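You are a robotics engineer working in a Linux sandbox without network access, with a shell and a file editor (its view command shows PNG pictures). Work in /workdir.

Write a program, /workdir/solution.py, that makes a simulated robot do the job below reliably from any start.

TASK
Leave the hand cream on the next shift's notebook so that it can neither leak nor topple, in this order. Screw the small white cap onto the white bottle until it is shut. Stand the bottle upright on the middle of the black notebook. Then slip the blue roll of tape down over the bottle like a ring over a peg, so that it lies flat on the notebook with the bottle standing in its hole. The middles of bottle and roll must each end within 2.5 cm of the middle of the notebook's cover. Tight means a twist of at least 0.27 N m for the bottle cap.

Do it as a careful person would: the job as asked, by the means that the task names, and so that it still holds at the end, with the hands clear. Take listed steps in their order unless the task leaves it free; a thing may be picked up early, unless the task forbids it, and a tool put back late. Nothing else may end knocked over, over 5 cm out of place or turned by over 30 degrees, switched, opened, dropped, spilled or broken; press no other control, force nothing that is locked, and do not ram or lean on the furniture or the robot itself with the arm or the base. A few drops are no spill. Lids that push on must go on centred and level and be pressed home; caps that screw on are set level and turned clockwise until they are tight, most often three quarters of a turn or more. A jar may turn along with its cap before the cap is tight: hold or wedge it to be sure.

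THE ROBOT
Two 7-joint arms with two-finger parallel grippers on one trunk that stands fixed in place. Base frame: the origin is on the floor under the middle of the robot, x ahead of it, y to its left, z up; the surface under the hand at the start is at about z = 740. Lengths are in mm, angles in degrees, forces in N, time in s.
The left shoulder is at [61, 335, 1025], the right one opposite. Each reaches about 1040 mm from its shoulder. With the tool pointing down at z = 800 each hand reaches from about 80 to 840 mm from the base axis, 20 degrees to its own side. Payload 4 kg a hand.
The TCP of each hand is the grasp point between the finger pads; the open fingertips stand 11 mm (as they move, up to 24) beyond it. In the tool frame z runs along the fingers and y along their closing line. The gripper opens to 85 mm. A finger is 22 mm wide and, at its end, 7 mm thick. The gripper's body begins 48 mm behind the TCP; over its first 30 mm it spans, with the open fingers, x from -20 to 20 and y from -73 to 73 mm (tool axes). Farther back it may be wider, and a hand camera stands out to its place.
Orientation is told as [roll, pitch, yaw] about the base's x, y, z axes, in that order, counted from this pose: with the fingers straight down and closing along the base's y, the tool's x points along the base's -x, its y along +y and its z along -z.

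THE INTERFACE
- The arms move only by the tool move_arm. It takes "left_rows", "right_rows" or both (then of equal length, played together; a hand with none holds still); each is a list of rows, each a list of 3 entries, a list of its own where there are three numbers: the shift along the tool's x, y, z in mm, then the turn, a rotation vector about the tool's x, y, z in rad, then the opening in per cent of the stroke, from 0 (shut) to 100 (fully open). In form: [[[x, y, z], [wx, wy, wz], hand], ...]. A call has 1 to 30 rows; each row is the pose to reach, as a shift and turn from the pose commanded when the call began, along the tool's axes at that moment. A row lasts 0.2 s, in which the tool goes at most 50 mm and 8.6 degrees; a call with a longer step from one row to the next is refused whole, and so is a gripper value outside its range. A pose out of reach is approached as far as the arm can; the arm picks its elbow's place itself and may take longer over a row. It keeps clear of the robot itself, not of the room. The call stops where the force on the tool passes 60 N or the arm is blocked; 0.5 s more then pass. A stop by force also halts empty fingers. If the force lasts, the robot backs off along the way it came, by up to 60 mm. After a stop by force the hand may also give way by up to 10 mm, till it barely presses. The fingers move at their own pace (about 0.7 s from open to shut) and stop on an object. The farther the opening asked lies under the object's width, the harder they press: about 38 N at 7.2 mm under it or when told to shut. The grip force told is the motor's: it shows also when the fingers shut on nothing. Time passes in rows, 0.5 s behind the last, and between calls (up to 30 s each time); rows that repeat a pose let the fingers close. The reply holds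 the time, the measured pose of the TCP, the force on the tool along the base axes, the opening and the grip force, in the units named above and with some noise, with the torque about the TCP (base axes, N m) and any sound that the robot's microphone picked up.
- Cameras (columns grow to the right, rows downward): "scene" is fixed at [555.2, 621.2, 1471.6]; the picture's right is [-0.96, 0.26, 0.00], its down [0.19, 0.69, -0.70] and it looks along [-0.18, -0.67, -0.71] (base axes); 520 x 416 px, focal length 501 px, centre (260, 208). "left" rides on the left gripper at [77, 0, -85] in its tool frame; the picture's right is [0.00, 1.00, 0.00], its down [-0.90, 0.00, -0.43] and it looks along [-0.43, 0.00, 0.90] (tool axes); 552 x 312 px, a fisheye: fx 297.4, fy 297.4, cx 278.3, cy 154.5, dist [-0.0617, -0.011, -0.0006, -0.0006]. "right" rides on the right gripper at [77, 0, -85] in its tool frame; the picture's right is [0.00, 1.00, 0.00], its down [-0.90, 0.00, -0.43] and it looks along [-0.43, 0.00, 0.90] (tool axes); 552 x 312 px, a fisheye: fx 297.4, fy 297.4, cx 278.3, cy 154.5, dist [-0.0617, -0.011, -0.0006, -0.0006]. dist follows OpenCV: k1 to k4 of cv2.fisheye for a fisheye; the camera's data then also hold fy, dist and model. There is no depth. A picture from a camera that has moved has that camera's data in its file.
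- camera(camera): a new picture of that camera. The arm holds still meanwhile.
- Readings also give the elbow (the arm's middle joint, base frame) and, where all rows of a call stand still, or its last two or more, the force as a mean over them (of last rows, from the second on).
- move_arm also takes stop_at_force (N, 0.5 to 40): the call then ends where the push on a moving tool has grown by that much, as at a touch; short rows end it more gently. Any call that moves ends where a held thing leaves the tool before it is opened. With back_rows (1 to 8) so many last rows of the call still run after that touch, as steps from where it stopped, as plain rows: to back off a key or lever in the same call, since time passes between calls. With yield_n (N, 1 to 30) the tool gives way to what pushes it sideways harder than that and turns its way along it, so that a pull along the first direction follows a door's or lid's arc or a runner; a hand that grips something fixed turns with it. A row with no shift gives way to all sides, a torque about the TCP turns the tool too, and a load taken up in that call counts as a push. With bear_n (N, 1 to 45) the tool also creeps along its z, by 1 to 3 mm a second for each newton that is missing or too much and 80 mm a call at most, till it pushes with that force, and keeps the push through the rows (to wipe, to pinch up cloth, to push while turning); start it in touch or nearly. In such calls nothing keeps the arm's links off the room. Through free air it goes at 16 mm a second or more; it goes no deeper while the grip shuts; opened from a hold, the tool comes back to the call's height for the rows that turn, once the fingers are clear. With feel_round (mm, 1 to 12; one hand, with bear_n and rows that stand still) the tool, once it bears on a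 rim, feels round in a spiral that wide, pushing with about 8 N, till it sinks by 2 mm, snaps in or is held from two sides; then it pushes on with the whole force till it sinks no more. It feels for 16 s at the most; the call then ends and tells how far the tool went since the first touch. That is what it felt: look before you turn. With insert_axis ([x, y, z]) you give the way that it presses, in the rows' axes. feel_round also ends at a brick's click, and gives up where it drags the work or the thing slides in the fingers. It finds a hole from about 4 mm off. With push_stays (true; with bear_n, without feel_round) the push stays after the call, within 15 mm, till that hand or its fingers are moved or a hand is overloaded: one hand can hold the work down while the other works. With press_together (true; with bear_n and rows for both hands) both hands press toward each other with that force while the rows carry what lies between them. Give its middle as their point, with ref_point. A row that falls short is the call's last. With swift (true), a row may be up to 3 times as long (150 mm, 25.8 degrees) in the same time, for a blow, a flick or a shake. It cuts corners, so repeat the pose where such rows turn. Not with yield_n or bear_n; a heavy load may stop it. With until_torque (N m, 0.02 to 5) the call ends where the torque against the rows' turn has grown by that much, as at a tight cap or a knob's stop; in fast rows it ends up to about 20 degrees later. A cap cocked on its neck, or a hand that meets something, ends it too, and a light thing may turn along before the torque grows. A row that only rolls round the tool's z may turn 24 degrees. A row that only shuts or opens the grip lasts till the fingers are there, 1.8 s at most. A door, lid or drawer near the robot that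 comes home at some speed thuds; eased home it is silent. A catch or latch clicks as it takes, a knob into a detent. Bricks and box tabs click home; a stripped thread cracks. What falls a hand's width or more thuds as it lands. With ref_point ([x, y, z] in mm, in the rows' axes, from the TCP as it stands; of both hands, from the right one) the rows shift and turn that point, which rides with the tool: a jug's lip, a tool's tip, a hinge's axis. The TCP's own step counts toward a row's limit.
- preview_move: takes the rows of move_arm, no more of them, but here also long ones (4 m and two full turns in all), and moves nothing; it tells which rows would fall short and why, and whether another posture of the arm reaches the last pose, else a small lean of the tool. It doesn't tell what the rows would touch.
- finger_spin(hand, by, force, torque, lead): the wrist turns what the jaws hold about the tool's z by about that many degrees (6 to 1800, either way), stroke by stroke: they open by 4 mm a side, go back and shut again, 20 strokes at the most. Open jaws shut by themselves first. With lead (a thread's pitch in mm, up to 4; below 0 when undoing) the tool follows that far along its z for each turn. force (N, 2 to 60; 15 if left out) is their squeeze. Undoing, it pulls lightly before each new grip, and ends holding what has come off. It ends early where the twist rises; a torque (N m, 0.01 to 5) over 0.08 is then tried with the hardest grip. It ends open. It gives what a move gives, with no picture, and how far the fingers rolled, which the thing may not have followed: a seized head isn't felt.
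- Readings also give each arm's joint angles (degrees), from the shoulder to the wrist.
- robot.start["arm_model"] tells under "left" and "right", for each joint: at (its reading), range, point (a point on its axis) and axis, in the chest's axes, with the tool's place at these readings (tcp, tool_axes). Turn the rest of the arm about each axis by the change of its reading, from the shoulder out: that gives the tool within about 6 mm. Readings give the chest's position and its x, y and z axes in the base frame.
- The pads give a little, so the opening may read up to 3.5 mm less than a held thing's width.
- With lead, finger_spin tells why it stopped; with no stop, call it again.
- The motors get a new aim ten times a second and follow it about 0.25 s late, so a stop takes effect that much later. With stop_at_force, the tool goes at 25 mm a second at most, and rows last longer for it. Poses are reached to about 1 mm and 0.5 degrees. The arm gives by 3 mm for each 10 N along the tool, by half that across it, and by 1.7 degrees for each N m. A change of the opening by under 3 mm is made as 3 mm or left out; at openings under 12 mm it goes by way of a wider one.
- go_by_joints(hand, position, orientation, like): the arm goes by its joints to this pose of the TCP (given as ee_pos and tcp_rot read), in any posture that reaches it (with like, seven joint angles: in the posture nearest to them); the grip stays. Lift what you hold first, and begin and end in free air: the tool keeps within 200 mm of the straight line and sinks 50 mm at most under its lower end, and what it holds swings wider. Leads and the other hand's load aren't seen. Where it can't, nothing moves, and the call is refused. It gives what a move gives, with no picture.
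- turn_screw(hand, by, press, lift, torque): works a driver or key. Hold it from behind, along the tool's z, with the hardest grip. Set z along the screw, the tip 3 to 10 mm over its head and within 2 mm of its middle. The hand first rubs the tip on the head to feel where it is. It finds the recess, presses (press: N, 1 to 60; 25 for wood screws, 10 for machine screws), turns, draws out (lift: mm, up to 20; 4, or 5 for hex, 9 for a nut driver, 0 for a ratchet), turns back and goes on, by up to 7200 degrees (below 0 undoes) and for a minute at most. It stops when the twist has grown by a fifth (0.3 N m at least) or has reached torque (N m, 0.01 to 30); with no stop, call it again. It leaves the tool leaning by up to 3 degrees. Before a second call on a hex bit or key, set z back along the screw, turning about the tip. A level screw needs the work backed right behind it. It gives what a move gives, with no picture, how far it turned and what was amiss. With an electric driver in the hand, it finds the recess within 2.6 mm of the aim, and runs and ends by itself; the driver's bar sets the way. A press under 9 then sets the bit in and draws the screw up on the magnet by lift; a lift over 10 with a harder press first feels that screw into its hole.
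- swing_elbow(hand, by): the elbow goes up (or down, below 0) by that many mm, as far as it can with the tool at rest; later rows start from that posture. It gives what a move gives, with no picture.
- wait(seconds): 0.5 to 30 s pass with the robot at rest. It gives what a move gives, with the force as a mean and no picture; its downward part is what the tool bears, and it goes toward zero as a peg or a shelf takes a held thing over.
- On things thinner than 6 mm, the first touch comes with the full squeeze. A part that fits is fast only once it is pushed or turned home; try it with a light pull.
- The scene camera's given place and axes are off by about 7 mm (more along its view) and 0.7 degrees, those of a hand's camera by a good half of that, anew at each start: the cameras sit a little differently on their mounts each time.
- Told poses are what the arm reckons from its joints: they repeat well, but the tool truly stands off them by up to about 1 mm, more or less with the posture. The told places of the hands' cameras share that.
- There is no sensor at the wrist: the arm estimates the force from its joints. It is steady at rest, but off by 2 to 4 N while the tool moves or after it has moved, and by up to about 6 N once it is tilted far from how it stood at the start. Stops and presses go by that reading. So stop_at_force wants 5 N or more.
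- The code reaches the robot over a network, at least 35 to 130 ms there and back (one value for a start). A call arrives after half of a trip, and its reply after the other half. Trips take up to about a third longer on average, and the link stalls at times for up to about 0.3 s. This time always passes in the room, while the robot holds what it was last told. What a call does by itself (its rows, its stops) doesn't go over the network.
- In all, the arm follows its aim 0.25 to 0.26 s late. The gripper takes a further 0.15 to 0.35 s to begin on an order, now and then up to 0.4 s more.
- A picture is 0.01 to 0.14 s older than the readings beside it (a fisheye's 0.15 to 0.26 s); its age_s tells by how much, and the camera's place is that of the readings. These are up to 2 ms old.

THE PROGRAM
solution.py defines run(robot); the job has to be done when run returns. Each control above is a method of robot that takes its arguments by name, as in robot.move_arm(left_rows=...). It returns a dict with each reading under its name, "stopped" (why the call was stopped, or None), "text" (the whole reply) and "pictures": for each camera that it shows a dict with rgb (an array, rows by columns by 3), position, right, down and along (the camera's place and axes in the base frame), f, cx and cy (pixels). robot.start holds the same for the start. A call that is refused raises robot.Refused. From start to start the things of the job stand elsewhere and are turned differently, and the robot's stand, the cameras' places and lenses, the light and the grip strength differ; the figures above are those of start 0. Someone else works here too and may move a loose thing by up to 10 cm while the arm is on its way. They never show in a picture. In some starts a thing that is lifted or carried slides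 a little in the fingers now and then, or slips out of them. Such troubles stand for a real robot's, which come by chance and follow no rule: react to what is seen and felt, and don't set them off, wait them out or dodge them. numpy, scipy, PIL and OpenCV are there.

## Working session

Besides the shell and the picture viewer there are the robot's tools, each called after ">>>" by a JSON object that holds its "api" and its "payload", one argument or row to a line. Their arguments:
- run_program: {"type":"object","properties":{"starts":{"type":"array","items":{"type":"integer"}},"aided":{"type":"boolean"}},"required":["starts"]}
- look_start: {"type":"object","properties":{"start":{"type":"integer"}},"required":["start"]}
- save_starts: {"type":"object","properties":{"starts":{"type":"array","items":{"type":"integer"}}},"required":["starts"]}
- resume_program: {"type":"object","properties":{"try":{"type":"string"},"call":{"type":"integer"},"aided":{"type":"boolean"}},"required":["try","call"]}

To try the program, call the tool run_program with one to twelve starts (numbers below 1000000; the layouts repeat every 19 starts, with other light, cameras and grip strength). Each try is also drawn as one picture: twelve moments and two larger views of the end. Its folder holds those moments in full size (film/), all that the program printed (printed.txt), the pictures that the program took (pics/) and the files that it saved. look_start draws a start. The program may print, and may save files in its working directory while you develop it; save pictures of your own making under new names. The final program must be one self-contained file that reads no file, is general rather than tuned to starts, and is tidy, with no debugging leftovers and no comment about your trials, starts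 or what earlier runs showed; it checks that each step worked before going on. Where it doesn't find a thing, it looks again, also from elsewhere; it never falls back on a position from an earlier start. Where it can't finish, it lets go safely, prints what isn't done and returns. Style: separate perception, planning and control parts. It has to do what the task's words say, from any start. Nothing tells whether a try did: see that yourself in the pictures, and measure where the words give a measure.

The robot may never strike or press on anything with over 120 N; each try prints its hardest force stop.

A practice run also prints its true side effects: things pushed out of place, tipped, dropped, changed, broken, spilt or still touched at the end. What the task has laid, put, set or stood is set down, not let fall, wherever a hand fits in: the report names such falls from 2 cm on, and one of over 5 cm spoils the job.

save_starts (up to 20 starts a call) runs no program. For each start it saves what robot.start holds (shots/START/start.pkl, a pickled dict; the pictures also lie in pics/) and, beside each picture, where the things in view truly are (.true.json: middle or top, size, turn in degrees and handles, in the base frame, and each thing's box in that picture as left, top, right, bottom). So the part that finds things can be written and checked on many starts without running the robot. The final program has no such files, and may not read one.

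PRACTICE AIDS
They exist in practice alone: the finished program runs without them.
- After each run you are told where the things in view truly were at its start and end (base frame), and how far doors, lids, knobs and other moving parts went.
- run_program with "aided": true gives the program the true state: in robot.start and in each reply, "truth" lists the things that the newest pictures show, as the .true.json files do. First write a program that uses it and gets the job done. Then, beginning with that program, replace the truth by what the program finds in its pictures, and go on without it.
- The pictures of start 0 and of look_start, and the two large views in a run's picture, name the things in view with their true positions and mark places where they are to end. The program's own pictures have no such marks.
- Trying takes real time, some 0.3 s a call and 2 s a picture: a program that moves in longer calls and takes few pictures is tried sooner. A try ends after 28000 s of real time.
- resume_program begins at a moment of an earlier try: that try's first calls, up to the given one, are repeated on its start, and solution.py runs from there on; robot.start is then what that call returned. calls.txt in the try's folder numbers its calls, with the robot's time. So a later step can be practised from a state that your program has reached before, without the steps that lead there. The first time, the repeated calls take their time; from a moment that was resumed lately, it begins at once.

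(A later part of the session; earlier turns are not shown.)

View /tmp/h.png

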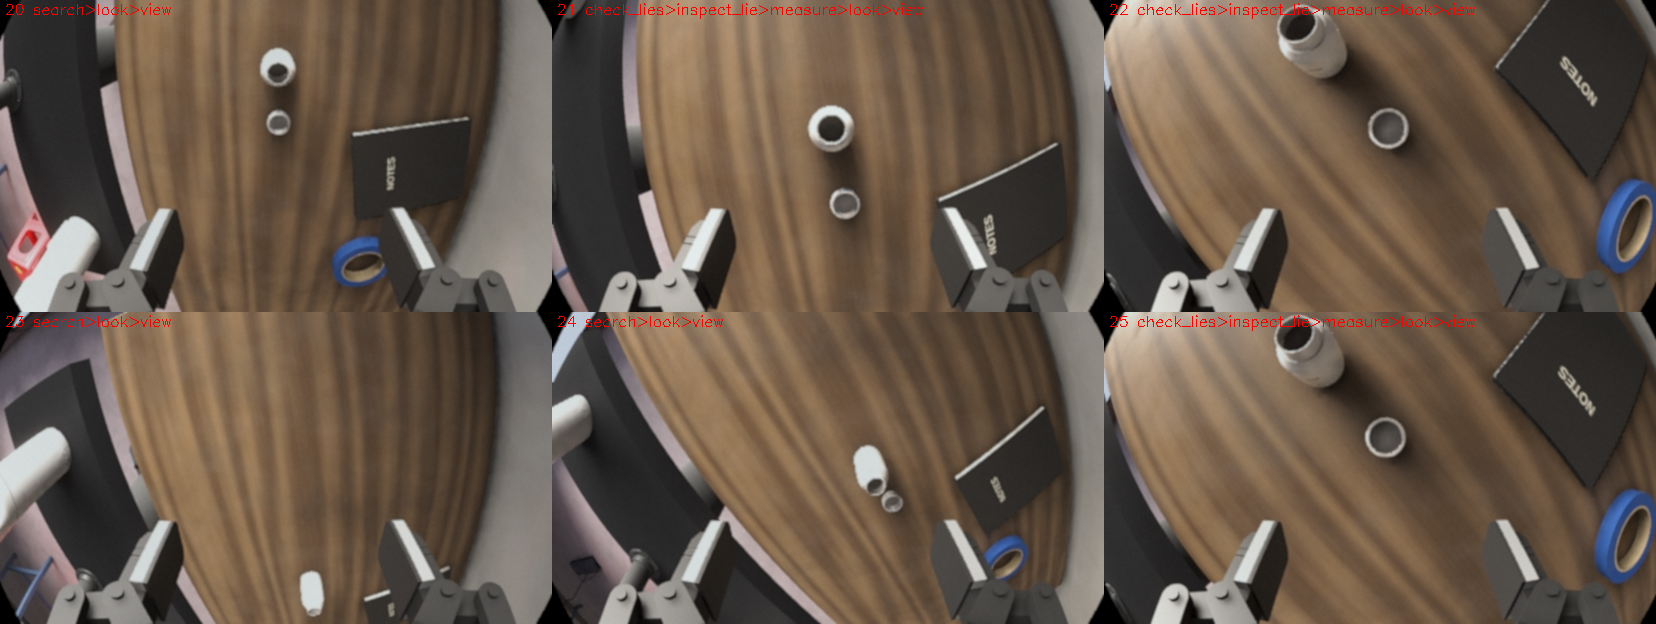

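```bash
cd /workdir/dev; wc -l src/*.py; cat src/0_head.py; cat src/1_see.py
```

```text
  171 src/0_head.py
  384 src/1_see.py
  481 src/2_plan.py
  166 src/3_control.py
  520 src/4_job.py
 1722 total
"""Cap the hand cream, stand it on the notebook and slip the roll of tape over it.

The right hand holds the bottle from the side while the left hand screws the cap on
from above.  The right hand then stands the bottle on the notebook and lays the roll,
which it holds by its wall, around it.  Things are found with the hands' cameras.

Lengths are in mm, angles in degrees, forces in N and torques in N m; places are in
the base frame.
"""
import math
from dataclasses import dataclass, field, replace
from itertools import islice, product

import cv2
import numpy as np
from scipy.ndimage import map_coordinates
from scipy.optimize import least_squares
from scipy.spatial.transform import Rotation

# ----------------------------------------------------------------------------------
# The things, and geometry shared by all parts
# ----------------------------------------------------------------------------------

TABLE_Z = 740.0
TABLE_X, TABLE_Y = (260.0, 740.0), (-560.0, 560.0)      # surely on the table
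SEARCH_X, SEARCH_Y = (120.0, 960.0), (-760.0, 760.0)    # perhaps on it
CAP_RADIUS, CAP_HEIGHT = 15.0, 14.0
BOTTLE_RADIUS, BODY_HEIGHT, SHOULDER_HEIGHT = 19.0, 62.0, 70.0
NECK_RADIUS, MOUTH_RADIUS, NECK_HEIGHT, CAPPED_HEIGHT = 12.5, 10.7, 83.0, 86.7
ROLL_RADIUS, HOLE_RADIUS, ROLL_HEIGHT = 56.0, 38.0, 25.0
BOOK_SIZE, BOOK_HEIGHT = np.array([155.0, 210.0]), 13.0
ROUND_SIZES = {"cap": (CAP_RADIUS, CAP_HEIGHT), "bottle": (BOTTLE_RADIUS, CAPPED_HEIGHT),
               "roll": (ROLL_RADIUS, ROLL_HEIGHT)}
UPRIGHT, UPSIDE_DOWN, ON_SIDE = "upright", "upside down", "on its side"
FIRST_TOLERANCE, LAST_TOLERANCE = 9.0, 20.0   # from the notebook's middle, as measured

UP = np.array([0.0, 0.0, 1.0])
FINGERS_DOWN = np.diag([-1.0, 1.0, -1.0])


class Unfinished(Exception):
    """The job cannot be taken any further."""


class Setback(Exception):
    """A step went wrong in a way that is worth another look and another attempt."""


class NoWay(Setback):
    """A hand cannot get to a pose; it has not moved."""


def heading(azimuth):
    return np.array([math.cos(math.radians(azimuth)), math.sin(math.radians(azimuth)), 0.0])


def unit(vectors):
    return vectors / np.linalg.norm(vectors, axis=-1, keepdims=True)


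def at_height(point, z):
    return np.array([point[0], point[1], z], float)


def distance(a, b):
    """How far apart two points are, seen from above."""
    return math.hypot(a[0] - b[0], a[1] - b[1])


def tool_axes(roll_pitch_yaw):
    return Rotation.from_euler("xyz", roll_pitch_yaw, degrees=True).as_matrix() @ FINGERS_DOWN


def fingertip_reach(gap):
    """How far the fingertips stand beyond the TCP at this opening."""
    return float(np.interp(gap, [18, 30, 40, 60, 85], [24.5, 23.7, 22.8, 19.3, 11.2]))


@dataclass(frozen=True)
class Pose:
    """A tool pose with level jaws.

    The fingers point toward `azimuth`, `dip` below the horizontal, with the camera on
    top; when they point straight down the camera is on the side of `azimuth`.
    """
    point: np.ndarray
    azimuth: float
    dip: float = 90.0

    @property
    def axes(self):
        return tool_axes([0.0, 90.0 - self.dip, self.azimuth - 180.0])

    def shifted(self, shift):
        return replace(self, point=self.point + shift)

    def at_height(self, z):
        return replace(self, point=at_height(self.point, z))

    def drawn_back(self, length):
        return self.shifted(-length * self.axes[:, 2])

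    def turned(self, angle):
        return replace(self, azimuth=self.azimuth + angle)

    def toward(self, other, share):
        turn = (other.azimuth - self.azimuth + 180.0) % 360.0 - 180.0
        return Pose(self.point + share * (other.point - self.point),
                    self.azimuth + share * turn, self.dip + share * (other.dip - self.dip))


@dataclass
class Scene:
    """What is known of the table; `places` holds the middle of each thing's foot."""
    wall: float = SEARCH_X[1]
    places: dict = field(default_factory=dict)
    turns: dict = field(default_factory=dict)
    lies: dict = field(default_factory=dict)
    maybe_fallen: set = field(default_factory=set)
    cap_top: float | None = None    # the azimuth of its top, if it is known to have been laid so
    cap_on: bool = False
    cap_turned: float = 0.0
    cap_tight: bool = False

    def note(self, name, foot, turn=0.0, lie=UPRIGHT):
        self.places[name], self.turns[name], self.lies[name] = foot, turn, lie

    def forget(self, name):
        self.places.pop(name, None)
        self.maybe_fallen.add(name)
        if name == "cap":
            self.cap_top = None

    def size(self, name):
        """The radius and the height of an upright cylinder that holds a round thing."""
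        radius, height = ROUND_SIZES[name]
        if self.lies[name] == ON_SIDE:
            return math.hypot(radius, height / 2.0), 2.0 * radius
        return radius, height

    def beyond(self, name, points):
        """How far each point lies outside the thing's outline, seen from above; and its top."""
        place = self.places[name]
        if name == "notebook":
            return self.beyond_book(points), place[2] + BOOK_HEIGHT
        radius, height = self.size(name)
        return np.linalg.norm(points[..., :2] - place[:2], axis=-1) - radius, place[2] + height

    def beyond_book(self, points):
        if "notebook" not in self.places:
            return np.full(points.shape[:-1], math.inf)
        sides = np.array([heading(self.turns["notebook"] + turn)[:2] for turn in (0.0, 90.0)])
        over = np.abs((points[..., :2] - self.places["notebook"][:2]) @ sides.T) - BOOK_SIZE / 2
        return np.linalg.norm(np.maximum(over, 0.0), axis=-1) + np.minimum(over.max(axis=-1), 0.0)

    def surface(self, points):
        """The height of the table or the notebook under each point."""
        return TABLE_Z + BOOK_HEIGHT * (self.beyond_book(points) <= 0.0)

    def apart(self, one, other):
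        if one not in self.places or other not in self.places:
            return math.inf
        return distance(self.places[one], self.places[other])

    def bottle_placed(self):
        tolerance = LAST_TOLERANCE if self.roll_placed() else FIRST_TOLERANCE
        return self.apart("bottle", "notebook") <= tolerance and self.lies["bottle"] == UPRIGHT

    def roll_placed(self):
        return (self.apart("roll", "notebook") <= LAST_TOLERANCE
                and self.apart("roll", "bottle") <= HOLE_RADIUS - BOTTLE_RADIUS + 4.0)


# ----------------------------------------------------------------------------------
# Perception
# ----------------------------------------------------------------------------------

LENS_ANGLE = math.radians(59.0)     # the picture is black beyond this
LEAST_SCORE, LEAST_SUPPORT = 0.62, 0.45
AROUND = np.array([heading(angle) for angle in np.arange(0.0, 360.0, 6.0)])


def ramp(values, zero, one):
    return np.clip((values - zero) / (one - zero), 0.0, 1.0)


def grid(xs, ys, step):
    x, y = np.meshgrid(np.arange(*xs, step), np.arange(*ys, step), indexing="ij")
    return np.stack([x, y, np.full_like(x, TABLE_Z)], axis=-1)


class Camera:
    """A fisheye camera; `mount` is the shift and the turn by which it is off its told pose."""

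    def __init__(self, picture, mount):
        told = np.array([picture["right"], picture["down"], picture["along"]], float).T
        self.eye = np.array(picture["position"]) + told @ mount[:3]
        self.axes = told @ Rotation.from_rotvec(mount[3:], degrees=True).as_matrix()
        self.focal = np.array([picture["f"], picture["fy"]])
        self.centre = np.array([picture["cx"], picture["cy"]])
        self.angles = np.linspace(0.0, 1.3, 261)
        self.spreads = self.angles * np.polyval([*picture["dist"][::-1], 1.0], self.angles ** 2)

    def pixels(self, points):
        local = (points - self.eye) @ self.axes
        aside = np.linalg.norm(local[..., :2], axis=-1) + 1e-9
        spread = np.interp(np.arctan2(aside, local[..., 2]), self.angles, self.spreads)
        return self.centre + self.focal * local[..., :2] * (spread / aside)[..., None]

    def rays(self, pixels):
        flat = (pixels - self.centre) / self.focal
        spread = np.linalg.norm(flat, axis=-1, keepdims=True) + 1e-9
        angle = np.interp(spread, self.spreads, self.angles)
        return np.concatenate([flat / spread * np.sin(angle), np.cos(angle)], axis=-1) @ self.axes.T

    def points_at(self, pixels, z):
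        rays = self.rays(pixels)
        return self.eye + rays * ((z - self.eye[2]) / rays[..., 2])[..., None]


class View:
    """A picture, sorted into colours; `blockers` are balls that may hide things in it."""

    def __init__(self, picture, mount, blockers):
        self.picture, self.camera = picture, Camera(picture, mount)
        rgb = cv2.GaussianBlur(picture["rgb"].astype(np.float32), (0, 0), 0.6)
        self.free_depth = self.depth_of(blockers, rgb.shape[:2])
        soft = cv2.GaussianBlur(rgb, (0, 0), 1.0)
        warmth = (soft[..., 0] - soft[..., 2]) / (soft.sum(axis=2) + 15.0)
        wood, wood_warmth = self.table_colour(rgb, warmth)
        blue = ramp(wood_warmth - warmth, 0.18, 0.29)
        plain = ramp(wood_warmth - warmth, 0.035, 0.095) * (1.0 - blue)
        reds, blues = rgb[..., 0] / wood[0], rgb[..., 2] / wood[2]
        self.maps = {"blue": blue, "plain": plain,
                     "white": plain * ramp(blues, 1.2, 1.7), "light": blues / 1.5,
                     "pale": plain * ramp(blues, 0.85, 1.3),
                     "black": plain * ramp(reds, 1.0, 0.7), "dark": 2.0 * ramp(reds, 1.0, 0.0)}

    def table_colour(self, rgb, warmth):
        """The colour and warmth of the wood, which is the warmest and commonest thing on the table."""
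        on_table = self.read(warmth, grid(TABLE_X, TABLE_Y, 10.0))
        if np.isfinite(on_table).sum() < 50:
            raise Setback("the picture does not show the table")
        woody = (np.abs(warmth - np.nanpercentile(on_table, 70)) < 0.04) & (self.free_depth > 0.0)
        return np.median(rgb[woody], axis=0), np.median(warmth[woody])

    def depth_of(self, balls, shape):
        """For each pixel, how far its ray goes before it meets a ball."""
        rays = self.camera.rays(np.indices(shape)[::-1].transpose(1, 2, 0)).astype(np.float32)
        depth = np.where(rays @ self.camera.axes[:, 2] > math.cos(LENS_ANGLE), 1e4, 0.0)
        for *centre, radius in balls:
            toward = np.array(centre) - self.camera.eye
            tangent = toward @ toward - radius ** 2
            if tangent > 0.0:
                along = rays @ toward.astype(np.float32)
                met = along > math.sqrt(tangent)
                depth[met] = np.minimum(depth[met], along[met] - np.sqrt(along[met] ** 2 - tangent))
        return depth

    def read(self, image, points):
        """The image's values at these points, NaN where they are not in sight."""
        where = np.moveaxis(self.camera.pixels(points), -1, 0)[::-1]
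        values = map_coordinates(image, where, order=1, cval=np.nan)
        free = map_coordinates(self.free_depth, where, order=0, cval=0.0)
        return np.where(np.linalg.norm(points - self.camera.eye, axis=-1) < free, values, np.nan)

    def sample(self, name, points):
        return self.read(self.maps[name], points)

    def edges(self, name, points, outward, width):
        """How far outward of each point the map falls off most steeply, and by how much."""
        offsets = np.linspace(-width, width, 33)
        values = self.sample(name, points[:, None] + offsets[:, None] * outward[:, None])
        fall = np.maximum(values[:, :-1] - values[:, 1:], 0.0)
        middles = (offsets[:-1] + offsets[1:]) / 2.0
        peak = middles[fall.argmax(axis=1)]
        near = (np.abs(middles - peak[:, None]) < 0.35 * width) * fall
        sharp = near ** 2 + 1e-12
        return sharp @ middles / sharp.sum(axis=1), near.sum(axis=1)


@dataclass(frozen=True)
class Shape:
    """How a thing looks; `corners` are the (height, radius) of an upright round one.

    Its `colour` is judged `band` to either side of its outline.  It is measured by the
    edges of `edge_map` from the height `crisp_from` up, as lower ones may lie in shade.
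    """
    colour: str
    edge_map: str
    band: float
    corners: tuple = ()
    crisp_from: float = 0.0
    turns = (0.0,)

    def core(self, feet):
        """For each foot, points that must show the thing's colour."""
        return feet[:, None] + np.array([0.25, 0.5])[:, None] * self.corners[-1][0] * UP

    def outline(self, eye, feet, _turn):
        """For each foot, points of the outline as seen from the eye; and their normals."""
        heights, radii = np.array(self.corners).T
        aside = (feet - eye) @ AROUND.T
        below = eye[2] - feet[:, 2, None] - heights
        corner = ((aside[:, :, None] + radii) / below[:, None]).argmax(axis=2)[..., None]
        return feet[:, None] + radii[corner] * AROUND + heights[corner] * UP, AROUND


class Flask(Shape):
    """The open bottle, whose middle is dark when seen from above."""

    def core(self, feet):
        return feet[:, None] + 0.8 * BOTTLE_RADIUS * AROUND[::10] + BODY_HEIGHT * UP


class Mouth(Flask):
    """The open bottle from close by, where the dark hole within its rim counts too."""

    def outline(self, eye, feet, turn):
        points, normals = super().outline(eye, feet, turn)
        rim = feet[:, None] + MOUTH_RADIUS * AROUND + NECK_HEIGHT * UP
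        return np.concatenate([points, rim], axis=1), np.r_[normals, -AROUND]


class Roller(Shape):
    """A round thing on its side, with its top toward the turn."""
    turns = tuple(np.arange(0.0, 360.0, 12.0))

    def core(self, feet):
        return feet[:, None] + self.corners[0][1] * UP

    def contour(self):
        """The outline along the axis, across it and toward the bulge of the top's rim."""
        heights, radii = np.array(self.corners).T
        flank = np.linspace(heights[0], heights[-1], 3 + round(heights[-1] / 6.0))[1:-1]
        flank = np.c_[flank, np.interp(flank, heights, radii), np.zeros(len(flank))]
        across = np.linspace(-1.0, 1.0, 11)
        rim = np.c_[np.zeros(11), across, np.sqrt(1.0 - across ** 2)]
        top, base = radii[-1] * rim + [heights[-1], 0, 0], -radii[0] * rim + [heights[0], 0, 0]
        return np.r_[top, flank[::-1], base, flank * [1, -1, 1]] - [heights[-1] / 2.0, 0, 0]

    def outline(self, eye, feet, turn):
        axis, middles = heading(turn), self.core(feet)
        side = unit(np.cross(axis, middles - eye))
        along, across, bulging = self.contour().T[..., None]
        rays = middles + along * axis - eye
        rays += across * side + bulging * np.sign(rays @ axis)[..., None] * np.cross(axis, side)
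        corners = eye + rays * (middles - eye)[..., 2:] / rays[..., 2:]
        following = np.roll(corners, -1, axis=1)
        return (corners + following) / 2.0, unit(np.cross(following - corners, UP))


class Ring(Shape):
    def core(self, feet):
        return feet[:, None] + (ROLL_RADIUS - 7.0) * AROUND[::5] + ROLL_HEIGHT * UP


class Cover(Shape):
    turns = tuple(np.arange(0.0, 180.0, 6.0))

    def core(self, feet):
        return feet[:, None] + 0.42 * BOOK_SIZE[0] * AROUND[::5] + BOOK_HEIGHT * UP

    def outline(self, _eye, feet, turn):
        points, normals = [], []
        for side in range(4):
            out, along = heading(turn + 90.0 * side), heading(turn + 90.0 * side + 90.0)
            depth, length = np.roll(BOOK_SIZE, side) / 2.0
            points += [depth * out + share * length * along for share in np.linspace(-0.85, 0.85, 12)]
            normals += [out] * 12
        return feet[:, None] + np.array(points) + BOOK_HEIGHT * UP, np.array(normals)


CAP = ((0.0, CAP_RADIUS), (CAP_HEIGHT, CAP_RADIUS))
BODY = ((1.5, BOTTLE_RADIUS), (BODY_HEIGHT, BOTTLE_RADIUS))
OPEN_BOTTLE = (*BODY, (SHOULDER_HEIGHT, NECK_RADIUS), (NECK_HEIGHT, NECK_RADIUS))
CAPPED_BOTTLE = (*BODY, (SHOULDER_HEIGHT, CAP_RADIUS), (CAPPED_HEIGHT, CAP_RADIUS))
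ABOVE_ROLL = ((ROLL_HEIGHT + 4.0, BOTTLE_RADIUS), *CAPPED_BOTTLE[1:])
SHAPES = {
    "cap": Shape("white", "light", 5.0, CAP, CAP_HEIGHT),
    "cap either way up": Shape("pale", "light", 4.0, CAP, CAP_HEIGHT),
    "bottle": Flask("pale", "light", 5.0, OPEN_BOTTLE),
    "mouth": Mouth("pale", "light", 2.0, OPEN_BOTTLE, NECK_HEIGHT),
    "capped bottle": Shape("pale", "light", 5.0, CAPPED_BOTTLE),
    "ringed bottle": Shape("pale", "light", 5.0, ABOVE_ROLL, BODY_HEIGHT),
    "lid": Shape("pale", "light", 3.5, ((CAPPED_HEIGHT, CAP_RADIUS),), CAPPED_HEIGHT),
    "roll": Ring("blue", "blue", 7.0, ((0.0, ROLL_RADIUS), (ROLL_HEIGHT, ROLL_RADIUS))),
    "notebook": Cover("black", "dark", 14.0),
}


@dataclass
class Sighting:
    foot: np.ndarray
    turn: float
    score: float    # the share of the outline that has the thing's colour on its inside alone
    support: float  # the share of its crisp part that lies on an edge
    lie: str = UPRIGHT


def outline_scores(view, shape, feet, turn, least_seen=0.75):
    points, normals = shape.outline(view.camera.eye, feet, turn)
    inside = view.sample(shape.colour, points - shape.band * normals)
    outside = view.sample(shape.colour, points + shape.band * normals)
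    contrast = inside * (1.0 - outside)
    seen = np.isfinite(contrast).sum(axis=1)
    return np.nansum(contrast, axis=1) / np.maximum(seen, least_seen * points.shape[1])


def crisp_edges(view, shape, foot, turn, width):
    """Points and normals of the outline, how far outward its edges lie, and their strength."""
    (points,), normals = shape.outline(view.camera.eye, foot[None], turn)
    normals = normals.reshape(points.shape)
    offsets, falls = view.edges(shape.edge_map, points, normals, width)
    crisp = np.isfinite(falls) & (points[:, 2] > foot[2] + shape.crisp_from - 0.1)
    return points[crisp], normals[crisp], offsets[crisp], falls[crisp]


def refine(view, shape, foot, turn=0.0, least_seen=0.75, ranging=False):
    """Shifts and turns the outline onto the edges that lie near it.

    With `ranging`, the size of a round top also tells how far off it is.
    """
    foot = np.array(foot, float)
    for width in shape.band * np.array([1.3, 1.0, 0.7, 0.7]):
        points, normals, offsets, falls = crisp_edges(view, shape, foot, turn, width)
        levers = np.cross(points - foot, normals)[:, 2] / 100.0
        sizes = ((points - foot) * normals).sum(axis=1) / 10.0 if ranging else np.ones(len(normals))
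        rates = np.c_[normals[:, :2], levers, sizes]
        trust, step = ramp(falls, 0.08, 0.3), np.zeros(4)
        for _ in range(6):
            weights = trust / (1.0 + ((offsets - rates @ step) / (0.2 * width)) ** 2)
            weighted = rates.T * weights
            step = np.linalg.solve(weighted @ rates + np.diag([0.1, 0.1, 0.1, 4.0]), weighted @ offsets)
        foot[:2] += step[:2]
        turn += math.degrees(step[2] / 100.0)
        if ranging:
            foot += (view.camera.eye - foot - shape.crisp_from * UP) * step[3] / (10.0 + step[3])
    score = outline_scores(view, shape, foot[None], turn, least_seen)[0]
    return Sighting(foot, turn, float(score), float(weights.sum() / max(len(weights), 12)))


def shape_of(name, scene):
    return SHAPES["capped bottle" if name == "bottle" and scene.cap_on else name]


def match(view, shape, scene):
    """The place on the table that best fits the shape, or None if none fits well."""
    feet = grid((SEARCH_X[0], scene.wall), SEARCH_Y, 0.7 * shape.band).reshape(-1, 3)
    if not isinstance(shape, Cover):
        feet[:, 2] = scene.surface(feet)
    filled = view.sample(shape.colour, shape.core(feet))
    seen = np.maximum(np.isfinite(filled).sum(axis=1), 0.6 * filled.shape[1])
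    feet = feet[np.nansum(filled, axis=1) > 0.45 * seen]
    if len(feet) == 0:
        return None
    scores = np.array([outline_scores(view, shape, feet, turn) for turn in shape.turns])
    likely = np.argsort(-scores.max(axis=1))[:4]
    fits = [refine(view, shape, feet[scores[each].argmax()], shape.turns[each]) for each in likely]
    sighting = max(fits, key=lambda fit: fit.score + fit.support)
    return sighting if sighting.score >= LEAST_SCORE and sighting.support >= LEAST_SUPPORT else None


def find(view, name, scene):
    """Where on the table the thing is and how it lies, or None if the view does not show it."""
    shape, in_doubt = shape_of(name, scene), name in scene.maybe_fallen & {"cap", "bottle"}
    standing = match(view, SHAPES["cap either way up"] if in_doubt and name == "cap" else shape, scene)
    if standing is None and name == "bottle" and scene.apart("roll", "notebook") < ROLL_RADIUS:
        standing = match(view, SHAPES["ringed bottle"], scene)
    if not in_doubt:
        return standing
    lying = match(view, Roller("pale", "light", 4.0, shape.corners), scene)
    if DEBUG: print('lie', standing, lying)
    if lying and lying.score > 0.85 and (standing is None or lying.support > standing.support):
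        return replace(lying, lie=ON_SIDE)
    if name == "cap" and standing and is_hollow(view, standing.foot + CAP_HEIGHT * UP):
        return replace(standing, lie=UPSIDE_DOWN)
    return standing


def is_hollow(view, top):
    """Whether the cap is darker in its middle than on its rim."""
    middle, rim = (np.nanmedian(view.sample("light", top + radius * AROUND)) for radius in (5.0, 13.5))
    if DEBUG: print('hollow', round(middle / rim, 2))
    return middle < 0.85 * rim


def bottle_has_stayed(view, scene):
    """Whether the bottle, of which a hand may hide much, is still where the scene has it."""
    place = scene.places["bottle"]
    sighting = refine(view, shape_of("bottle", scene), place, least_seen=0.4)
    return sighting.score >= 0.5 and distance(sighting.foot, place) <= 7.0


def top_of(name, scene):
    """The name of the shape by which a thing is tracked from close by."""
    return ("lid" if scene.cap_on else "mouth") if name == "bottle" else name


def track(view, name, foot, reach, ranging=False):
    """The exact foot of a thing that is within `reach` of this one, or None."""
    shape = SHAPES[name]
    shifts = np.linspace(-reach, reach, 2 * math.ceil(reach / shape.band / 1.5) + 1)
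    fits = [refine(view, shape, foot + [x, y, 0.0], ranging=ranging) for x, y in product(shifts, shifts)]
    sighting = max(fits, key=lambda fit: fit.support)
    if DEBUG: print('track', name, (sighting.foot - foot).round(1), round(sighting.support, 2))
    found = sighting.support >= LEAST_SUPPORT and distance(sighting.foot, foot) <= 1.5 * reach
    return sighting.foot if found else None


def shows_lid(view, foot):
    """Whether the capped bottle's top, even in shade, is where this foot would put it."""
    pale = view.sample("pale", foot + CAPPED_HEIGHT * UP + 0.5 * CAP_RADIUS * AROUND)
    if DEBUG: print('lid', np.isfinite(pale).mean().round(2), np.nanmean(pale).round(2))
    return np.nansum(pale) > 0.6 * max(np.isfinite(pale).sum(), 0.3 * len(pale))


def find_wall(view):
    """The x of the table's far edge, or None if it is not in sight."""
    points = grid(SEARCH_X, SEARCH_Y, 4.0)
    plain = view.sample("plain", points)
    seen = np.isfinite(plain).sum(axis=1)
    wood = np.nansum(1.0 - plain, axis=1)
    wooden = np.flatnonzero(wood > np.maximum(0.3 * seen, 8.0))
    if len(wooden) < 20:
        return None
    edge = max(np.split(wooden, np.flatnonzero(np.diff(wooden) > 8) + 1), key=len)[-1]
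    return float(points[edge, 0, 0]) if edge + 5 < len(seen) and seen[edge + 5] > 25 else None


def shifted_mount(view, name, foot):
    """A camera's mount, from one close view of a thing whose foot is known; or None."""
    seen = track(view, name, foot, 15.0, ranging=True)
    return None if seen is None else np.r_[(foot - seen) @ view.camera.axes, np.zeros(3)]


def fit_mount(views, feet):
    """A camera's mount, from its views of the cap; None if the cap did not lie still."""
    samples = []
    for view, foot in zip(views, feet):
        points, normals, offsets, falls = crisp_edges(view, SHAPES["cap"], foot, 0.0, 2.5)
        found = (points + offsets[:, None] * normals)[falls > 0.2]
        samples.append((view.picture, view.camera.pixels(found), found[:, 2]))

    def misfits(unknowns):
        mount, middle, radius = unknowns[:6], unknowns[6:8], unknowns[8]
        rims = np.concatenate([Camera(picture, mount).points_at(pixels, z)
                               for picture, pixels, z in samples])
        likely = np.r_[mount[:3] / 3.0, mount[3:] / 0.3, (radius - CAP_RADIUS) / 0.3]
        return np.r_[np.linalg.norm(rims[:, :2] - middle, axis=1) - radius, 0.6 * likely]

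    first = np.r_[np.zeros(6), np.mean(feet, axis=0)[:2], CAP_RADIUS]
    fit = least_squares(misfits, least_squares(misfits, first).x, loss="soft_l1", f_scale=0.5)
    if DEBUG: print('fit', fit.x[6:].round(2).tolist(), np.percentile(np.abs(fit.fun), [50, 85]).round(2).tolist())
    return fit.x[:6] if np.percentile(np.abs(fit.fun), 85) < 1.0 else None
```

```bash
cd /workdir/dev; cat src/4_job.py
```

```text
# ----------------------------------------------------------------------------------
# The job
# ----------------------------------------------------------------------------------

SEEN_BY = {"left": ("notebook", "bottle", "cap", "roll"), "right": ("roll",)}
MOST_SETBACKS, MOST_TIPS = 20, 5
WALL_MARGIN = 10.0
SEAT_HEIGHT = NECK_HEIGHT - 7.3 + CAP_GRIP_HEIGHT   # of the TCP, as the threads meet
THREAD_PITCH, LEAST_TURN, MOST_TURN = 3.0, 170.0, 720.0
CAP_LOOSE = 2.0 * CAP_RADIUS + 8.0
FIRM_TWIST, LASTING_TWIST = 0.48, 0.35
CAP_LIFT = 110.0
BOTTLE_STAGE = 15.0     # so short that a bottle that slides down is not dragged over
SLIDE_TOLERANCE = {"cap": 2.0, "bottle": 3.0, "roll": 7.0}


class Job:
    def __init__(self, robot):
        self.rig, self.scene = Rig(robot), Scene()
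        chest = np.array(robot.start["chest position"])
        chains = {hand: Chain(robot.start["arm_model"][hand], chest) for hand in SEEN_BY}
        self.planner = Planner(chains, self.scene)
        self.arms = {hand: Arm(self.rig, hand, chain) for hand, chain in chains.items()}
        self.left, self.right = self.arms["left"], self.arms["right"]
        self.mounts = {}

    def work(self):
        """Takes the steps in order; after a setback it starts again from what is then seen."""
        self.measure_table()
        for _ in range(MOST_SETBACKS):
            try:
                self.let_go()
                self.search()
                if "left" not in self.mounts:
                    self.calibrate()
                self.check_lies()
                self.set_upright("bottle")
                if not self.scene.cap_tight:
                    self.shut_bottle()
                    self.stand_bottle()
                elif not self.scene.bottle_placed():
                    self.stand_bottle()
                if not self.scene.roll_placed():
                    self.ring_bottle()
                self.check_result()
                return
            except Setback as setback:
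                print(f"Trying again: {setback}.")
        raise Unfinished("there were too many setbacks")

    def undone(self):
        steps = {"the cap is not screwed tight": self.scene.cap_tight,
                 "the bottle does not stand on the middle of the notebook": self.scene.bottle_placed(),
                 "the roll does not lie round the bottle": self.scene.roll_placed()}
        return [step for step, done in steps.items() if not done]

    # Looking

    def view(self, arm, picture=None):
        picture = picture or self.rig.call("camera", camera=arm.hand)["pictures"][arm.hand]
        blockers = np.r_[self.left.balls(), self.right.balls()]
        return View(picture, self.mounts.get(arm.hand, np.zeros(6)), blockers)

    def loose_things(self, arm):
        """The things on the table that this hand's camera can tell."""
        held = [each.load.name for each in self.arms.values() if each.load]
        return [name for name in SEEN_BY[arm.hand]
                if name not in held and not (name == "cap" and self.scene.cap_on)]

    def missing(self, arm):
        return [name for name in self.loose_things(arm) if name not in self.scene.places]

    def look(self, arm, *wanted):
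        """Measures the wanted things and notes others that have moved; names those it found."""
        view, found = self.view(arm), set()
        for name in self.loose_things(arm):
            sighting = find(view, name, self.scene)
            if sighting is None:
                continue
            known = self.scene.places.get(name)
            news = known is None or (sighting.score > 0.85 and distance(known, sighting.foot) > 15.0)
            if name in wanted or news:
                self.scene.note(name, sighting.foot, sighting.turn, sighting.lie)
                found.add(name)
        return found

    def lose(self, name):
        self.scene.forget(name)
        return Setback(f"the {name} is not where it was")

    def measure(self, arm, name, tolerance):
        """The thing's exact place, which must be about where it was taken to be."""
        known = self.scene.places[name]
        if name not in self.look(arm, name):
            raise self.lose(name)
        if distance(known, self.scene.places[name]) > tolerance:
            raise Setback(f"the {name} has moved")
        return self.scene.places[name]

    def watch(self, target, height, right_poses=(), skip=0, views=SIDE_VIEWS):
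        """Brings the left camera over the target, out of the way of these right-hand poses."""
        other = np.concatenate([self.right.balls(), *self.planner.sweep(right_poses)])
        poses = islice(self.planner.viewpoints(target, height, other, views), skip, skip + 5)
        if not any(self.try_travel(self.left, pose) for pose in poses):
            raise Setback(f"the left hand has no view of {target.round()}")

    def inspect(self, *names, right_poses=()):
        """Measures things that lie together from above, and from other sides if need be."""
        missing = set(names)
        for skip in (0, 2, 3):
            first = self.scene.places[names[0]]
            self.watch(first + 20.0 * UP, 300.0 if "notebook" in names else 230.0, right_poses, skip)
            missing -= self.look(self.left, *missing)
            if not missing:
                return
        raise self.lose(missing.pop())

    def inspect_lie(self, name):
        """Tells from straight above how the cap or the bottle has come to lie."""
        self.watch(self.scene.places[name], 226.0 + ROUND_SIZES[name][1], views=TOP_VIEWS)
        self.measure(self.left, name, 45.0)
        if self.scene.lies[name] == UPRIGHT:
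            self.scene.maybe_fallen.discard(name)

    def check_lies(self):
        for name in ("bottle", "cap"):
            if name in self.scene.maybe_fallen and name in self.loose_things(self.left):
                self.withdraw()
                self.inspect_lie(name)

    def measure_table(self):
        """Finds the wall behind the table before either hand goes anywhere."""
        pictures = self.rig.robot.start["pictures"]
        walls = [find_wall(self.view(arm, pictures[hand])) for hand, arm in self.arms.items()]
        safe = max(self.left.tcp[0], self.right.tcp[0]) + 200.0
        self.scene.wall = min((wall for wall in walls if wall), default=safe) - WALL_MARGIN

    def search(self):
        """Looks over the table, from one station after another, for the things not known."""
        if self.missing(self.left):
            self.withdraw()
        for hand, pose in self.planner.stations():
            arm = self.arms[hand]
            if self.missing(arm) and self.try_travel(arm, pose):
                self.look(arm)
        if self.missing(self.left):
            raise Unfinished(f"the {' and the '.join(self.missing(self.left))} could not be found")

    def calibrate(self):
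        """Finds how the left camera sits on its hand, by looking at the cap from all round."""
        views, feet = [], []
        self.inspect("cap")
        for pose in self.planner.mount_views(self.right.balls()):
            self.travel(self.left, pose)
            views.append(self.view(self.left))
            feet.append(track(views[-1], "cap", self.scene.places["cap"], 14.0))
            if feet[-1] is None:
                raise self.lose("cap")
        mount = fit_mount(views, feet) if len(views) > 1 else None
        if mount is None:
            raise Setback("the views of the cap do not agree")
        self.mounts["left"] = mount

    # Moving and gripping

    def travel(self, arm, goal):
        other = (self.right if arm is self.left else self.left).balls()
        spare = [arm.load.name] if arm.load else []
        arm.by_joints(self.planner.route(arm.hand, arm.joints, goal, arm.gap, spare, other))

    def try_travel(self, arm, goal):
        try:
            self.travel(arm, goal)
        except NoWay:
            return False
        return True

    def make_way(self, right_poses):
        """Takes the left hand aside if it is near these poses of the right one."""
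        sweep = np.concatenate([self.right.balls(), *self.planner.sweep(right_poses)])
        if ball_gap(self.left.balls(), sweep) < 15.0 and not any(
                self.try_travel(self.left, pose) for pose in self.planner.parkings(sweep)):
            raise Setback("the left hand cannot get out of the way")

    def withdraw(self):
        """Takes the right hand back to its own side of the table."""
        rests = (pose for hand, pose in self.planner.stations() if hand == "right")
        if not any(self.try_travel(self.right, pose) for pose in rests):
            raise Setback("the right hand cannot withdraw")

    def grip(self, arm, name):
        arm.set_opening(0.0)
        if not arm.holds(name):
            raise self.lose(name)
        foot = (self.scene.places[name] - arm.tcp) @ arm.axes
        arm.load = Load(name, arm.pose, arm.pose, foot, arm.pose.point[2])

    def load_seen(self, arm, reach):
        """Where the hand's camera sees the foot of what the hand holds, or None."""
        return track(self.view(arm), top_of(arm.load.name, self.scene), arm.load_foot, reach)

    def check_hold(self, arm):
        """Makes sure, by feel and by sight, that the load still lies as it was picked up."""
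        load = arm.load
        if load.has_slid:
            return
        seen = self.load_seen(arm, SLIDE_TOLERANCE[load.name]) if arm.holds(load.name) else None
        if seen is None or distance(seen, arm.load_foot) > SLIDE_TOLERANCE[load.name]:
            load.rest, load.has_slid = load.refuge, True
            raise Setback(f"the {load.name} has slid in the fingers")

    def lift(self, arm, z):
        """Notes how the load lies in the fingers, and raises it to its travelling height."""
        load, seen = arm.load, self.load_seen(arm, 6.0)
        if seen is None:
            raise Setback(f"the {load.name} does not lie in the fingers as it should")
        load.foot, load.travel_z = (seen - arm.tcp) @ arm.axes, z
        if arm is self.right:
            self.make_way([arm.pose.at_height(z)])
        arm.glide(arm.pose.at_height(z), 60.0)
        if load.name != "cap":
            self.check_hold(arm)

    def carry(self, arm, goal):
        """Takes the load to its travelling height and over the goal."""
        load, z = arm.load, arm.load.travel_z
        if arm is self.right:
            self.make_way(level_run(arm.pose, goal, z))
        arm.glide(arm.pose.at_height(z), 60.0)
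        stages = math.ceil(distance(arm.tcp, goal.point) / BOTTLE_STAGE) if load.name == "bottle" else 1
        for pose in level_run(arm.pose, goal, z, stages + 1)[1:]:
            if arm is self.left:
                self.travel(arm, pose)
            else:
                arm.glide(pose, 90.0)
            under = foot_in(pose)
            if load.name == "bottle" and self.planner.bottle_room(under) > 8.0:
                load.refuge = side_grip(at_height(under, self.scene.surface(under)), pose.azimuth)
            self.check_hold(arm)

    def set_down(self, arm, rest):
        """Lowers the load until it is felt to stand."""
        name = arm.load.name
        if arm.touch(rest.shifted(10.0 * UP), speed=25.0):
            if arm.holds(name) and arm.tcp[2] > rest.point[2] + 20.0 and not arm.load.has_slid:
                raise Setback(f"the {name} met something on its way down")
        elif not arm.touch(rest.shifted(-12.0 * UP)) and not arm.load.has_slid:
            raise Setback(f"the {name} found nothing to stand on")
        arm.load.rest = arm.load.refuge = arm.pose
        if not arm.holds(name) and not arm.load.has_slid:
            arm.load.has_slid = True
            raise Setback(f"the {name} has slid in the fingers")

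    def release(self, arm):
        """Opens the hand, draws it back along its fingers and raises it."""
        if arm.opening == 0.0:
            arm.set_opening(arm.gap + (7.0 if arm.load and arm.load.name == "roll" else 25.0))
        arm.load = None
        back, clear = self.planner.retreat(arm.pose)
        if arm is self.right:
            self.make_way([back, clear])
        arm.glide(back, 50.0)
        arm.glide(clear)
        if arm is self.left:
            arm.set_opening(FULL_OPENING)

    def let_go(self):
        """Puts down whatever the hands hold, and takes them clear of the table."""
        for arm in self.arms.values():
            load = arm.load
            if load and arm.gap > EMPTY_GAP:
                if distance(arm.tcp, load.rest.point) > 4.0:
                    self.carry(arm, load.rest)
                if arm.tcp[2] > load.rest.point[2] + 4.0:
                    self.set_down(arm, load.rest)
                self.scene.note(load.name, at_height(arm.load_foot, self.scene.surface(arm.load_foot)))
                self.scene.maybe_fallen.add(load.name)
            if load and arm.gap <= EMPTY_GAP:
                self.scene.forget(load.name)
            if arm.opening == 0.0 or arm.tcp[2] < CLEAR_Z - 5.0:
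                self.release(arm)

    def reach_for(self, arm, name, grip):
        """Feels its way down to a thing, and grips it."""
        if arm.touch(grip, force=8.0, speed=25.0) and arm.tcp[2] > grip.point[2] + 3.5:
            raise self.lose(name)
        self.grip(arm, name)

    # Standing up what has fallen over

    def tip(self, name, run, spot):
        """Gives a fallen thing a quarter turn, and looks how it then lies."""
        left, scene, (hover, take, *swing, put) = self.left, self.scene, run
        radius, was_upside_down = ROUND_SIZES[name][0], scene.lies[name] == UPSIDE_DOWN
        self.travel(left, hover)
        left.set_opening(2.0 * radius + 22.0)
        left.glide(take.drawn_back(radius + 12.0), 100.0)
        self.reach_for(left, name, take)
        left.load = None
        scene.forget(name)
        for pose in (*swing, put.shifted(12.0 * UP)):
            left.glide(pose, 60.0)
            if not left.holds(name):
                raise Setback(f"the {name} has slid in the fingers")
        left.touch(put.shifted(-10.0 * UP))
        self.release(left)
        scene.note(name, spot)
        if was_upside_down:
            scene.cap_top = put.azimuth
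        self.inspect_lie(name)

    def try_upright(self, name):
        """Tips a thing for as long as it is not upright and there is room; tells whether it then is."""
        for _ in range(MOST_TIPS):
            plan = self.scene.lies[name] != UPRIGHT and self.planner.tipping(name, self.right.balls())
            if not plan:
                break
            self.tip(name, *plan)
        return self.scene.lies[name] == UPRIGHT

    def set_upright(self, name):
        if not self.try_upright(name):
            raise Setback(f"the left hand cannot stand the {name} up where it lies")

    # Shutting the bottle

    def hold_bottle(self):
        """The right hand takes the bottle from the side while the left camera watches."""
        self.withdraw()
        self.inspect("bottle")
        foot, grip = self.scene.places["bottle"], self.planner.bottle_grip()
        hover, back, _ = approach = side_approach(grip)
        self.watch(grip.point, WATCH_HEIGHT, approach)
        self.travel(self.right, hover)
        self.right.set_opening(FULL_OPENING)
        for pose, speed in ((back, 120.0), (grip.drawn_back(45.0), 80.0), (grip, 50.0)):
            if not bottle_has_stayed(self.view(self.left), self.scene):
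                raise self.lose("bottle")
            self.right.glide(pose, speed)
        self.grip(self.right, "bottle")
        if "right" not in self.mounts:
            mount = shifted_mount(self.view(self.right), top_of("bottle", self.scene), foot)
            if mount is None:
                raise self.lose("bottle")
            self.mounts["right"] = mount

    def shut_bottle(self):
        self.try_upright("cap")
        self.hold_bottle()
        if self.planner.capping_ease(self.scene.places["bottle"], self.right.pose) < 0.0:
            foot, hold = self.planner.capping_place(self.right.pose)
            self.lift(self.right, self.planner.bottle_lift(self.scene.places["bottle"], foot))
            self.carry(self.right, hold)
            self.set_down(self.right, hold)
            self.scene.note("bottle", foot)
        self.set_upright("cap")
        seat = self.find_seat()
        if not self.scene.cap_on:
            self.fetch_cap()
            self.seat_cap(seat)
        self.screw_cap(seat)

    def find_seat(self):
        """The left hand's pose on the held bottle's axis, at the start of a stroke."""
        foot, azimuth = self.scene.places["bottle"], self.right.pose.azimuth
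        self.travel(self.left, Pose(foot + (NECK_HEIGHT + 65.0) * UP, azimuth))
        axis = track(self.view(self.left), top_of("bottle", self.scene), foot, 8.0)
        if axis is None:
            raise self.lose("bottle")
        self.scene.note("bottle", axis)
        return Pose(axis + SEAT_HEIGHT * UP, azimuth + STROKE_START)

    def fetch_cap(self):
        left, grip = self.left, self.planner.cap_grip(self.right.balls())
        if grip is None:
            raise Setback("the left hand cannot take the cap where it lies")
        self.travel(left, grip.shifted(CAP_LIFT * UP))
        left.set_opening(52.0)
        for tolerance, rise in ((20.0, 35.0), (6.0, 22.0)):
            grip = replace(grip, point=self.measure(left, "cap", tolerance) + CAP_GRIP_HEIGHT * UP)
            left.glide(grip.shifted(rise * UP), 100.0)
        self.reach_for(left, "cap", grip)
        self.lift(left, grip.point[2] + CAP_LIFT)

    def seat_cap(self, seat):
        """Sets the cap level on the neck, allowing for where it lies in the fingers."""
        left, ahead = self.left, heading(seat.azimuth)
        self.carry(left, seat)
        aim = seat.shifted(((left.tcp - left.load_foot) @ ahead) * ahead)
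        left.glide(aim.shifted(16.0 * UP), 50.0)
        touched = left.touch(aim.shifted(-7.0 * UP), force=7.0)
        if touched and left.tcp[2] > seat.point[2] + 4.0:
            left.feel_round()
        if not touched or not left.holds("cap") or left.tcp[2] > seat.point[2] + 4.0:
            raise Setback("the cap did not go over the neck")
        left.set_opening(CAP_LOOSE)
        left.load, self.scene.cap_on, self.scene.cap_turned = None, True, 0.0
        del self.scene.places["cap"]
        left.glide(left.pose.shifted(6.0 * UP), 50.0)   # only a free hand shows its commanded pose
        left.take_measured_pose()

    def regrip_cap(self, pose):
        """Takes the cap on the neck anew; returns the twist that was read with the fingers open."""
        self.left.set_opening(CAP_LOOSE)
        self.left.glide(pose, 60.0)
        idle = self.twist()
        self.left.set_opening(0.0)
        if not self.left.holds("cap"):
            self.scene.cap_on = False
            raise self.lose("cap")
        return idle

    def twist(self):
        return (self.left.twist - self.right.twist) / 2.0

    def screw_cap(self, seat):
        """Turns the cap stroke by stroke until the two hands feel a firm twist between them."""
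        scene, twists = self.scene, [0.0]

        def pose(stroke):
            return seat.turned(-stroke).shifted(-scene.cap_turned / 360.0 * THREAD_PITCH * UP)

        while not is_tight(twists):
            if scene.cap_turned > MOST_TURN:
                raise Unfinished("the cap does not come tight")
            idle, stroke = self.regrip_cap(pose(0.0)), 0.0
            while stroke < STROKE and not is_tight(twists):
                step = 5.0 if twists[-1] > 0.2 else 15.0
                stroke, scene.cap_turned = stroke + step, scene.cap_turned + step
                self.left.glide(pose(stroke))
                twists.append(self.twist() - idle)
                if DEBUG: print("twist", scene.cap_turned, round(twists[-1], 2))
        if scene.cap_turned < LEAST_TURN:
            while scene.cap_turned > -STROKE:
                self.regrip_cap(pose(STROKE))
                scene.cap_turned -= STROKE
                self.left.glide(pose(0.0))
            scene.cap_turned = 0.0
            raise Setback("the cap jammed before it was down, and has been turned back")
        scene.cap_tight = True
        self.release(self.left)

    # Standing it on the notebook, and ringing it

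    def stand_bottle(self):
        right = self.right
        if right.load is None:
            self.hold_bottle()
        middle = self.scene.places["notebook"] + BOOK_HEIGHT * UP
        self.lift(right, self.planner.bottle_lift(self.scene.places["bottle"], middle))
        for _ in range(3):
            hold = self.planner.bottle_placing(right.pose, middle)
            self.carry(right, hold)
            self.inspect("notebook", right_poses=[hold.drawn_back(SIDE_APPROACH).at_height(CLEAR_Z)])
            aimed, middle = middle, self.scene.places["notebook"] + BOOK_HEIGHT * UP
            if distance(aimed, middle) < 20.0:
                break
        hold = side_grip(middle, hold.azimuth)
        self.carry(right, hold)
        self.set_down(right, hold)
        self.scene.note("bottle", middle)
        self.release(right)
        self.withdraw()
        self.inspect("notebook", "bottle")
        if not self.scene.bottle_placed():
            raise Setback("the bottle is off the middle of the notebook")

    def fetch_roll(self, side, take):
        """Takes the roll by its wall."""
        right = self.right
        self.travel(right, take.shifted(120.0 * UP))
        right.set_opening(45.0)
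        for tolerance, standoff in ((20.0, ROLL_APPROACH), (8.0, 50.0)):
            take = roll_grip(self.measure(right, "roll", tolerance), take.azimuth, side)
            right.glide(take.drawn_back(standoff), 100.0)
        self.reach_for(right, "roll", take)

    def ring_bottle(self):
        right, foot = self.right, self.scene.places["bottle"]
        side, take, lay = self.planner.roll_transfer()
        z = lay.point[2] + ROLL_LIFT
        self.make_way([*level_run(take, lay, z), take, lay])
        self.fetch_roll(side, take)
        self.lift(right, z)
        self.carry(right, lay)
        if not shows_lid(self.view(right), foot):
            raise self.lose("bottle")
        self.set_down(right, lay)
        self.scene.note("roll", foot)
        self.release(right)

    def check_result(self):
        self.withdraw()
        self.inspect("notebook", "bottle", "roll")
        if self.undone():
            raise Setback(" and ".join(self.undone()))


def is_tight(twists):
    """Single readings are rough, so it takes a high one or a run of fairly high ones."""
    return twists[-1] >= FIRM_TWIST or np.sum(twists[-8:]) >= 8 * LASTING_TWIST


def run(robot):
    job = Job(robot)
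    try:
        job.work()
    except (Unfinished, Setback) as trouble:
        print(f"Stopping: {trouble}.")
        try:
            job.let_go()
        except Setback as setback:
            print(f"The hands are not clear: {setback}.")
        print(f"Not done: {'; '.join(job.undone()) or 'the last check'}.")
    else:
        bottle, roll = (job.scene.apart(name, "notebook") for name in ("bottle", "roll"))
        print(f"Done: the cap is tight, the bottle stands {bottle:.0f} mm "
              f"and the roll lies {roll:.0f} mm from the notebook's middle.")
```

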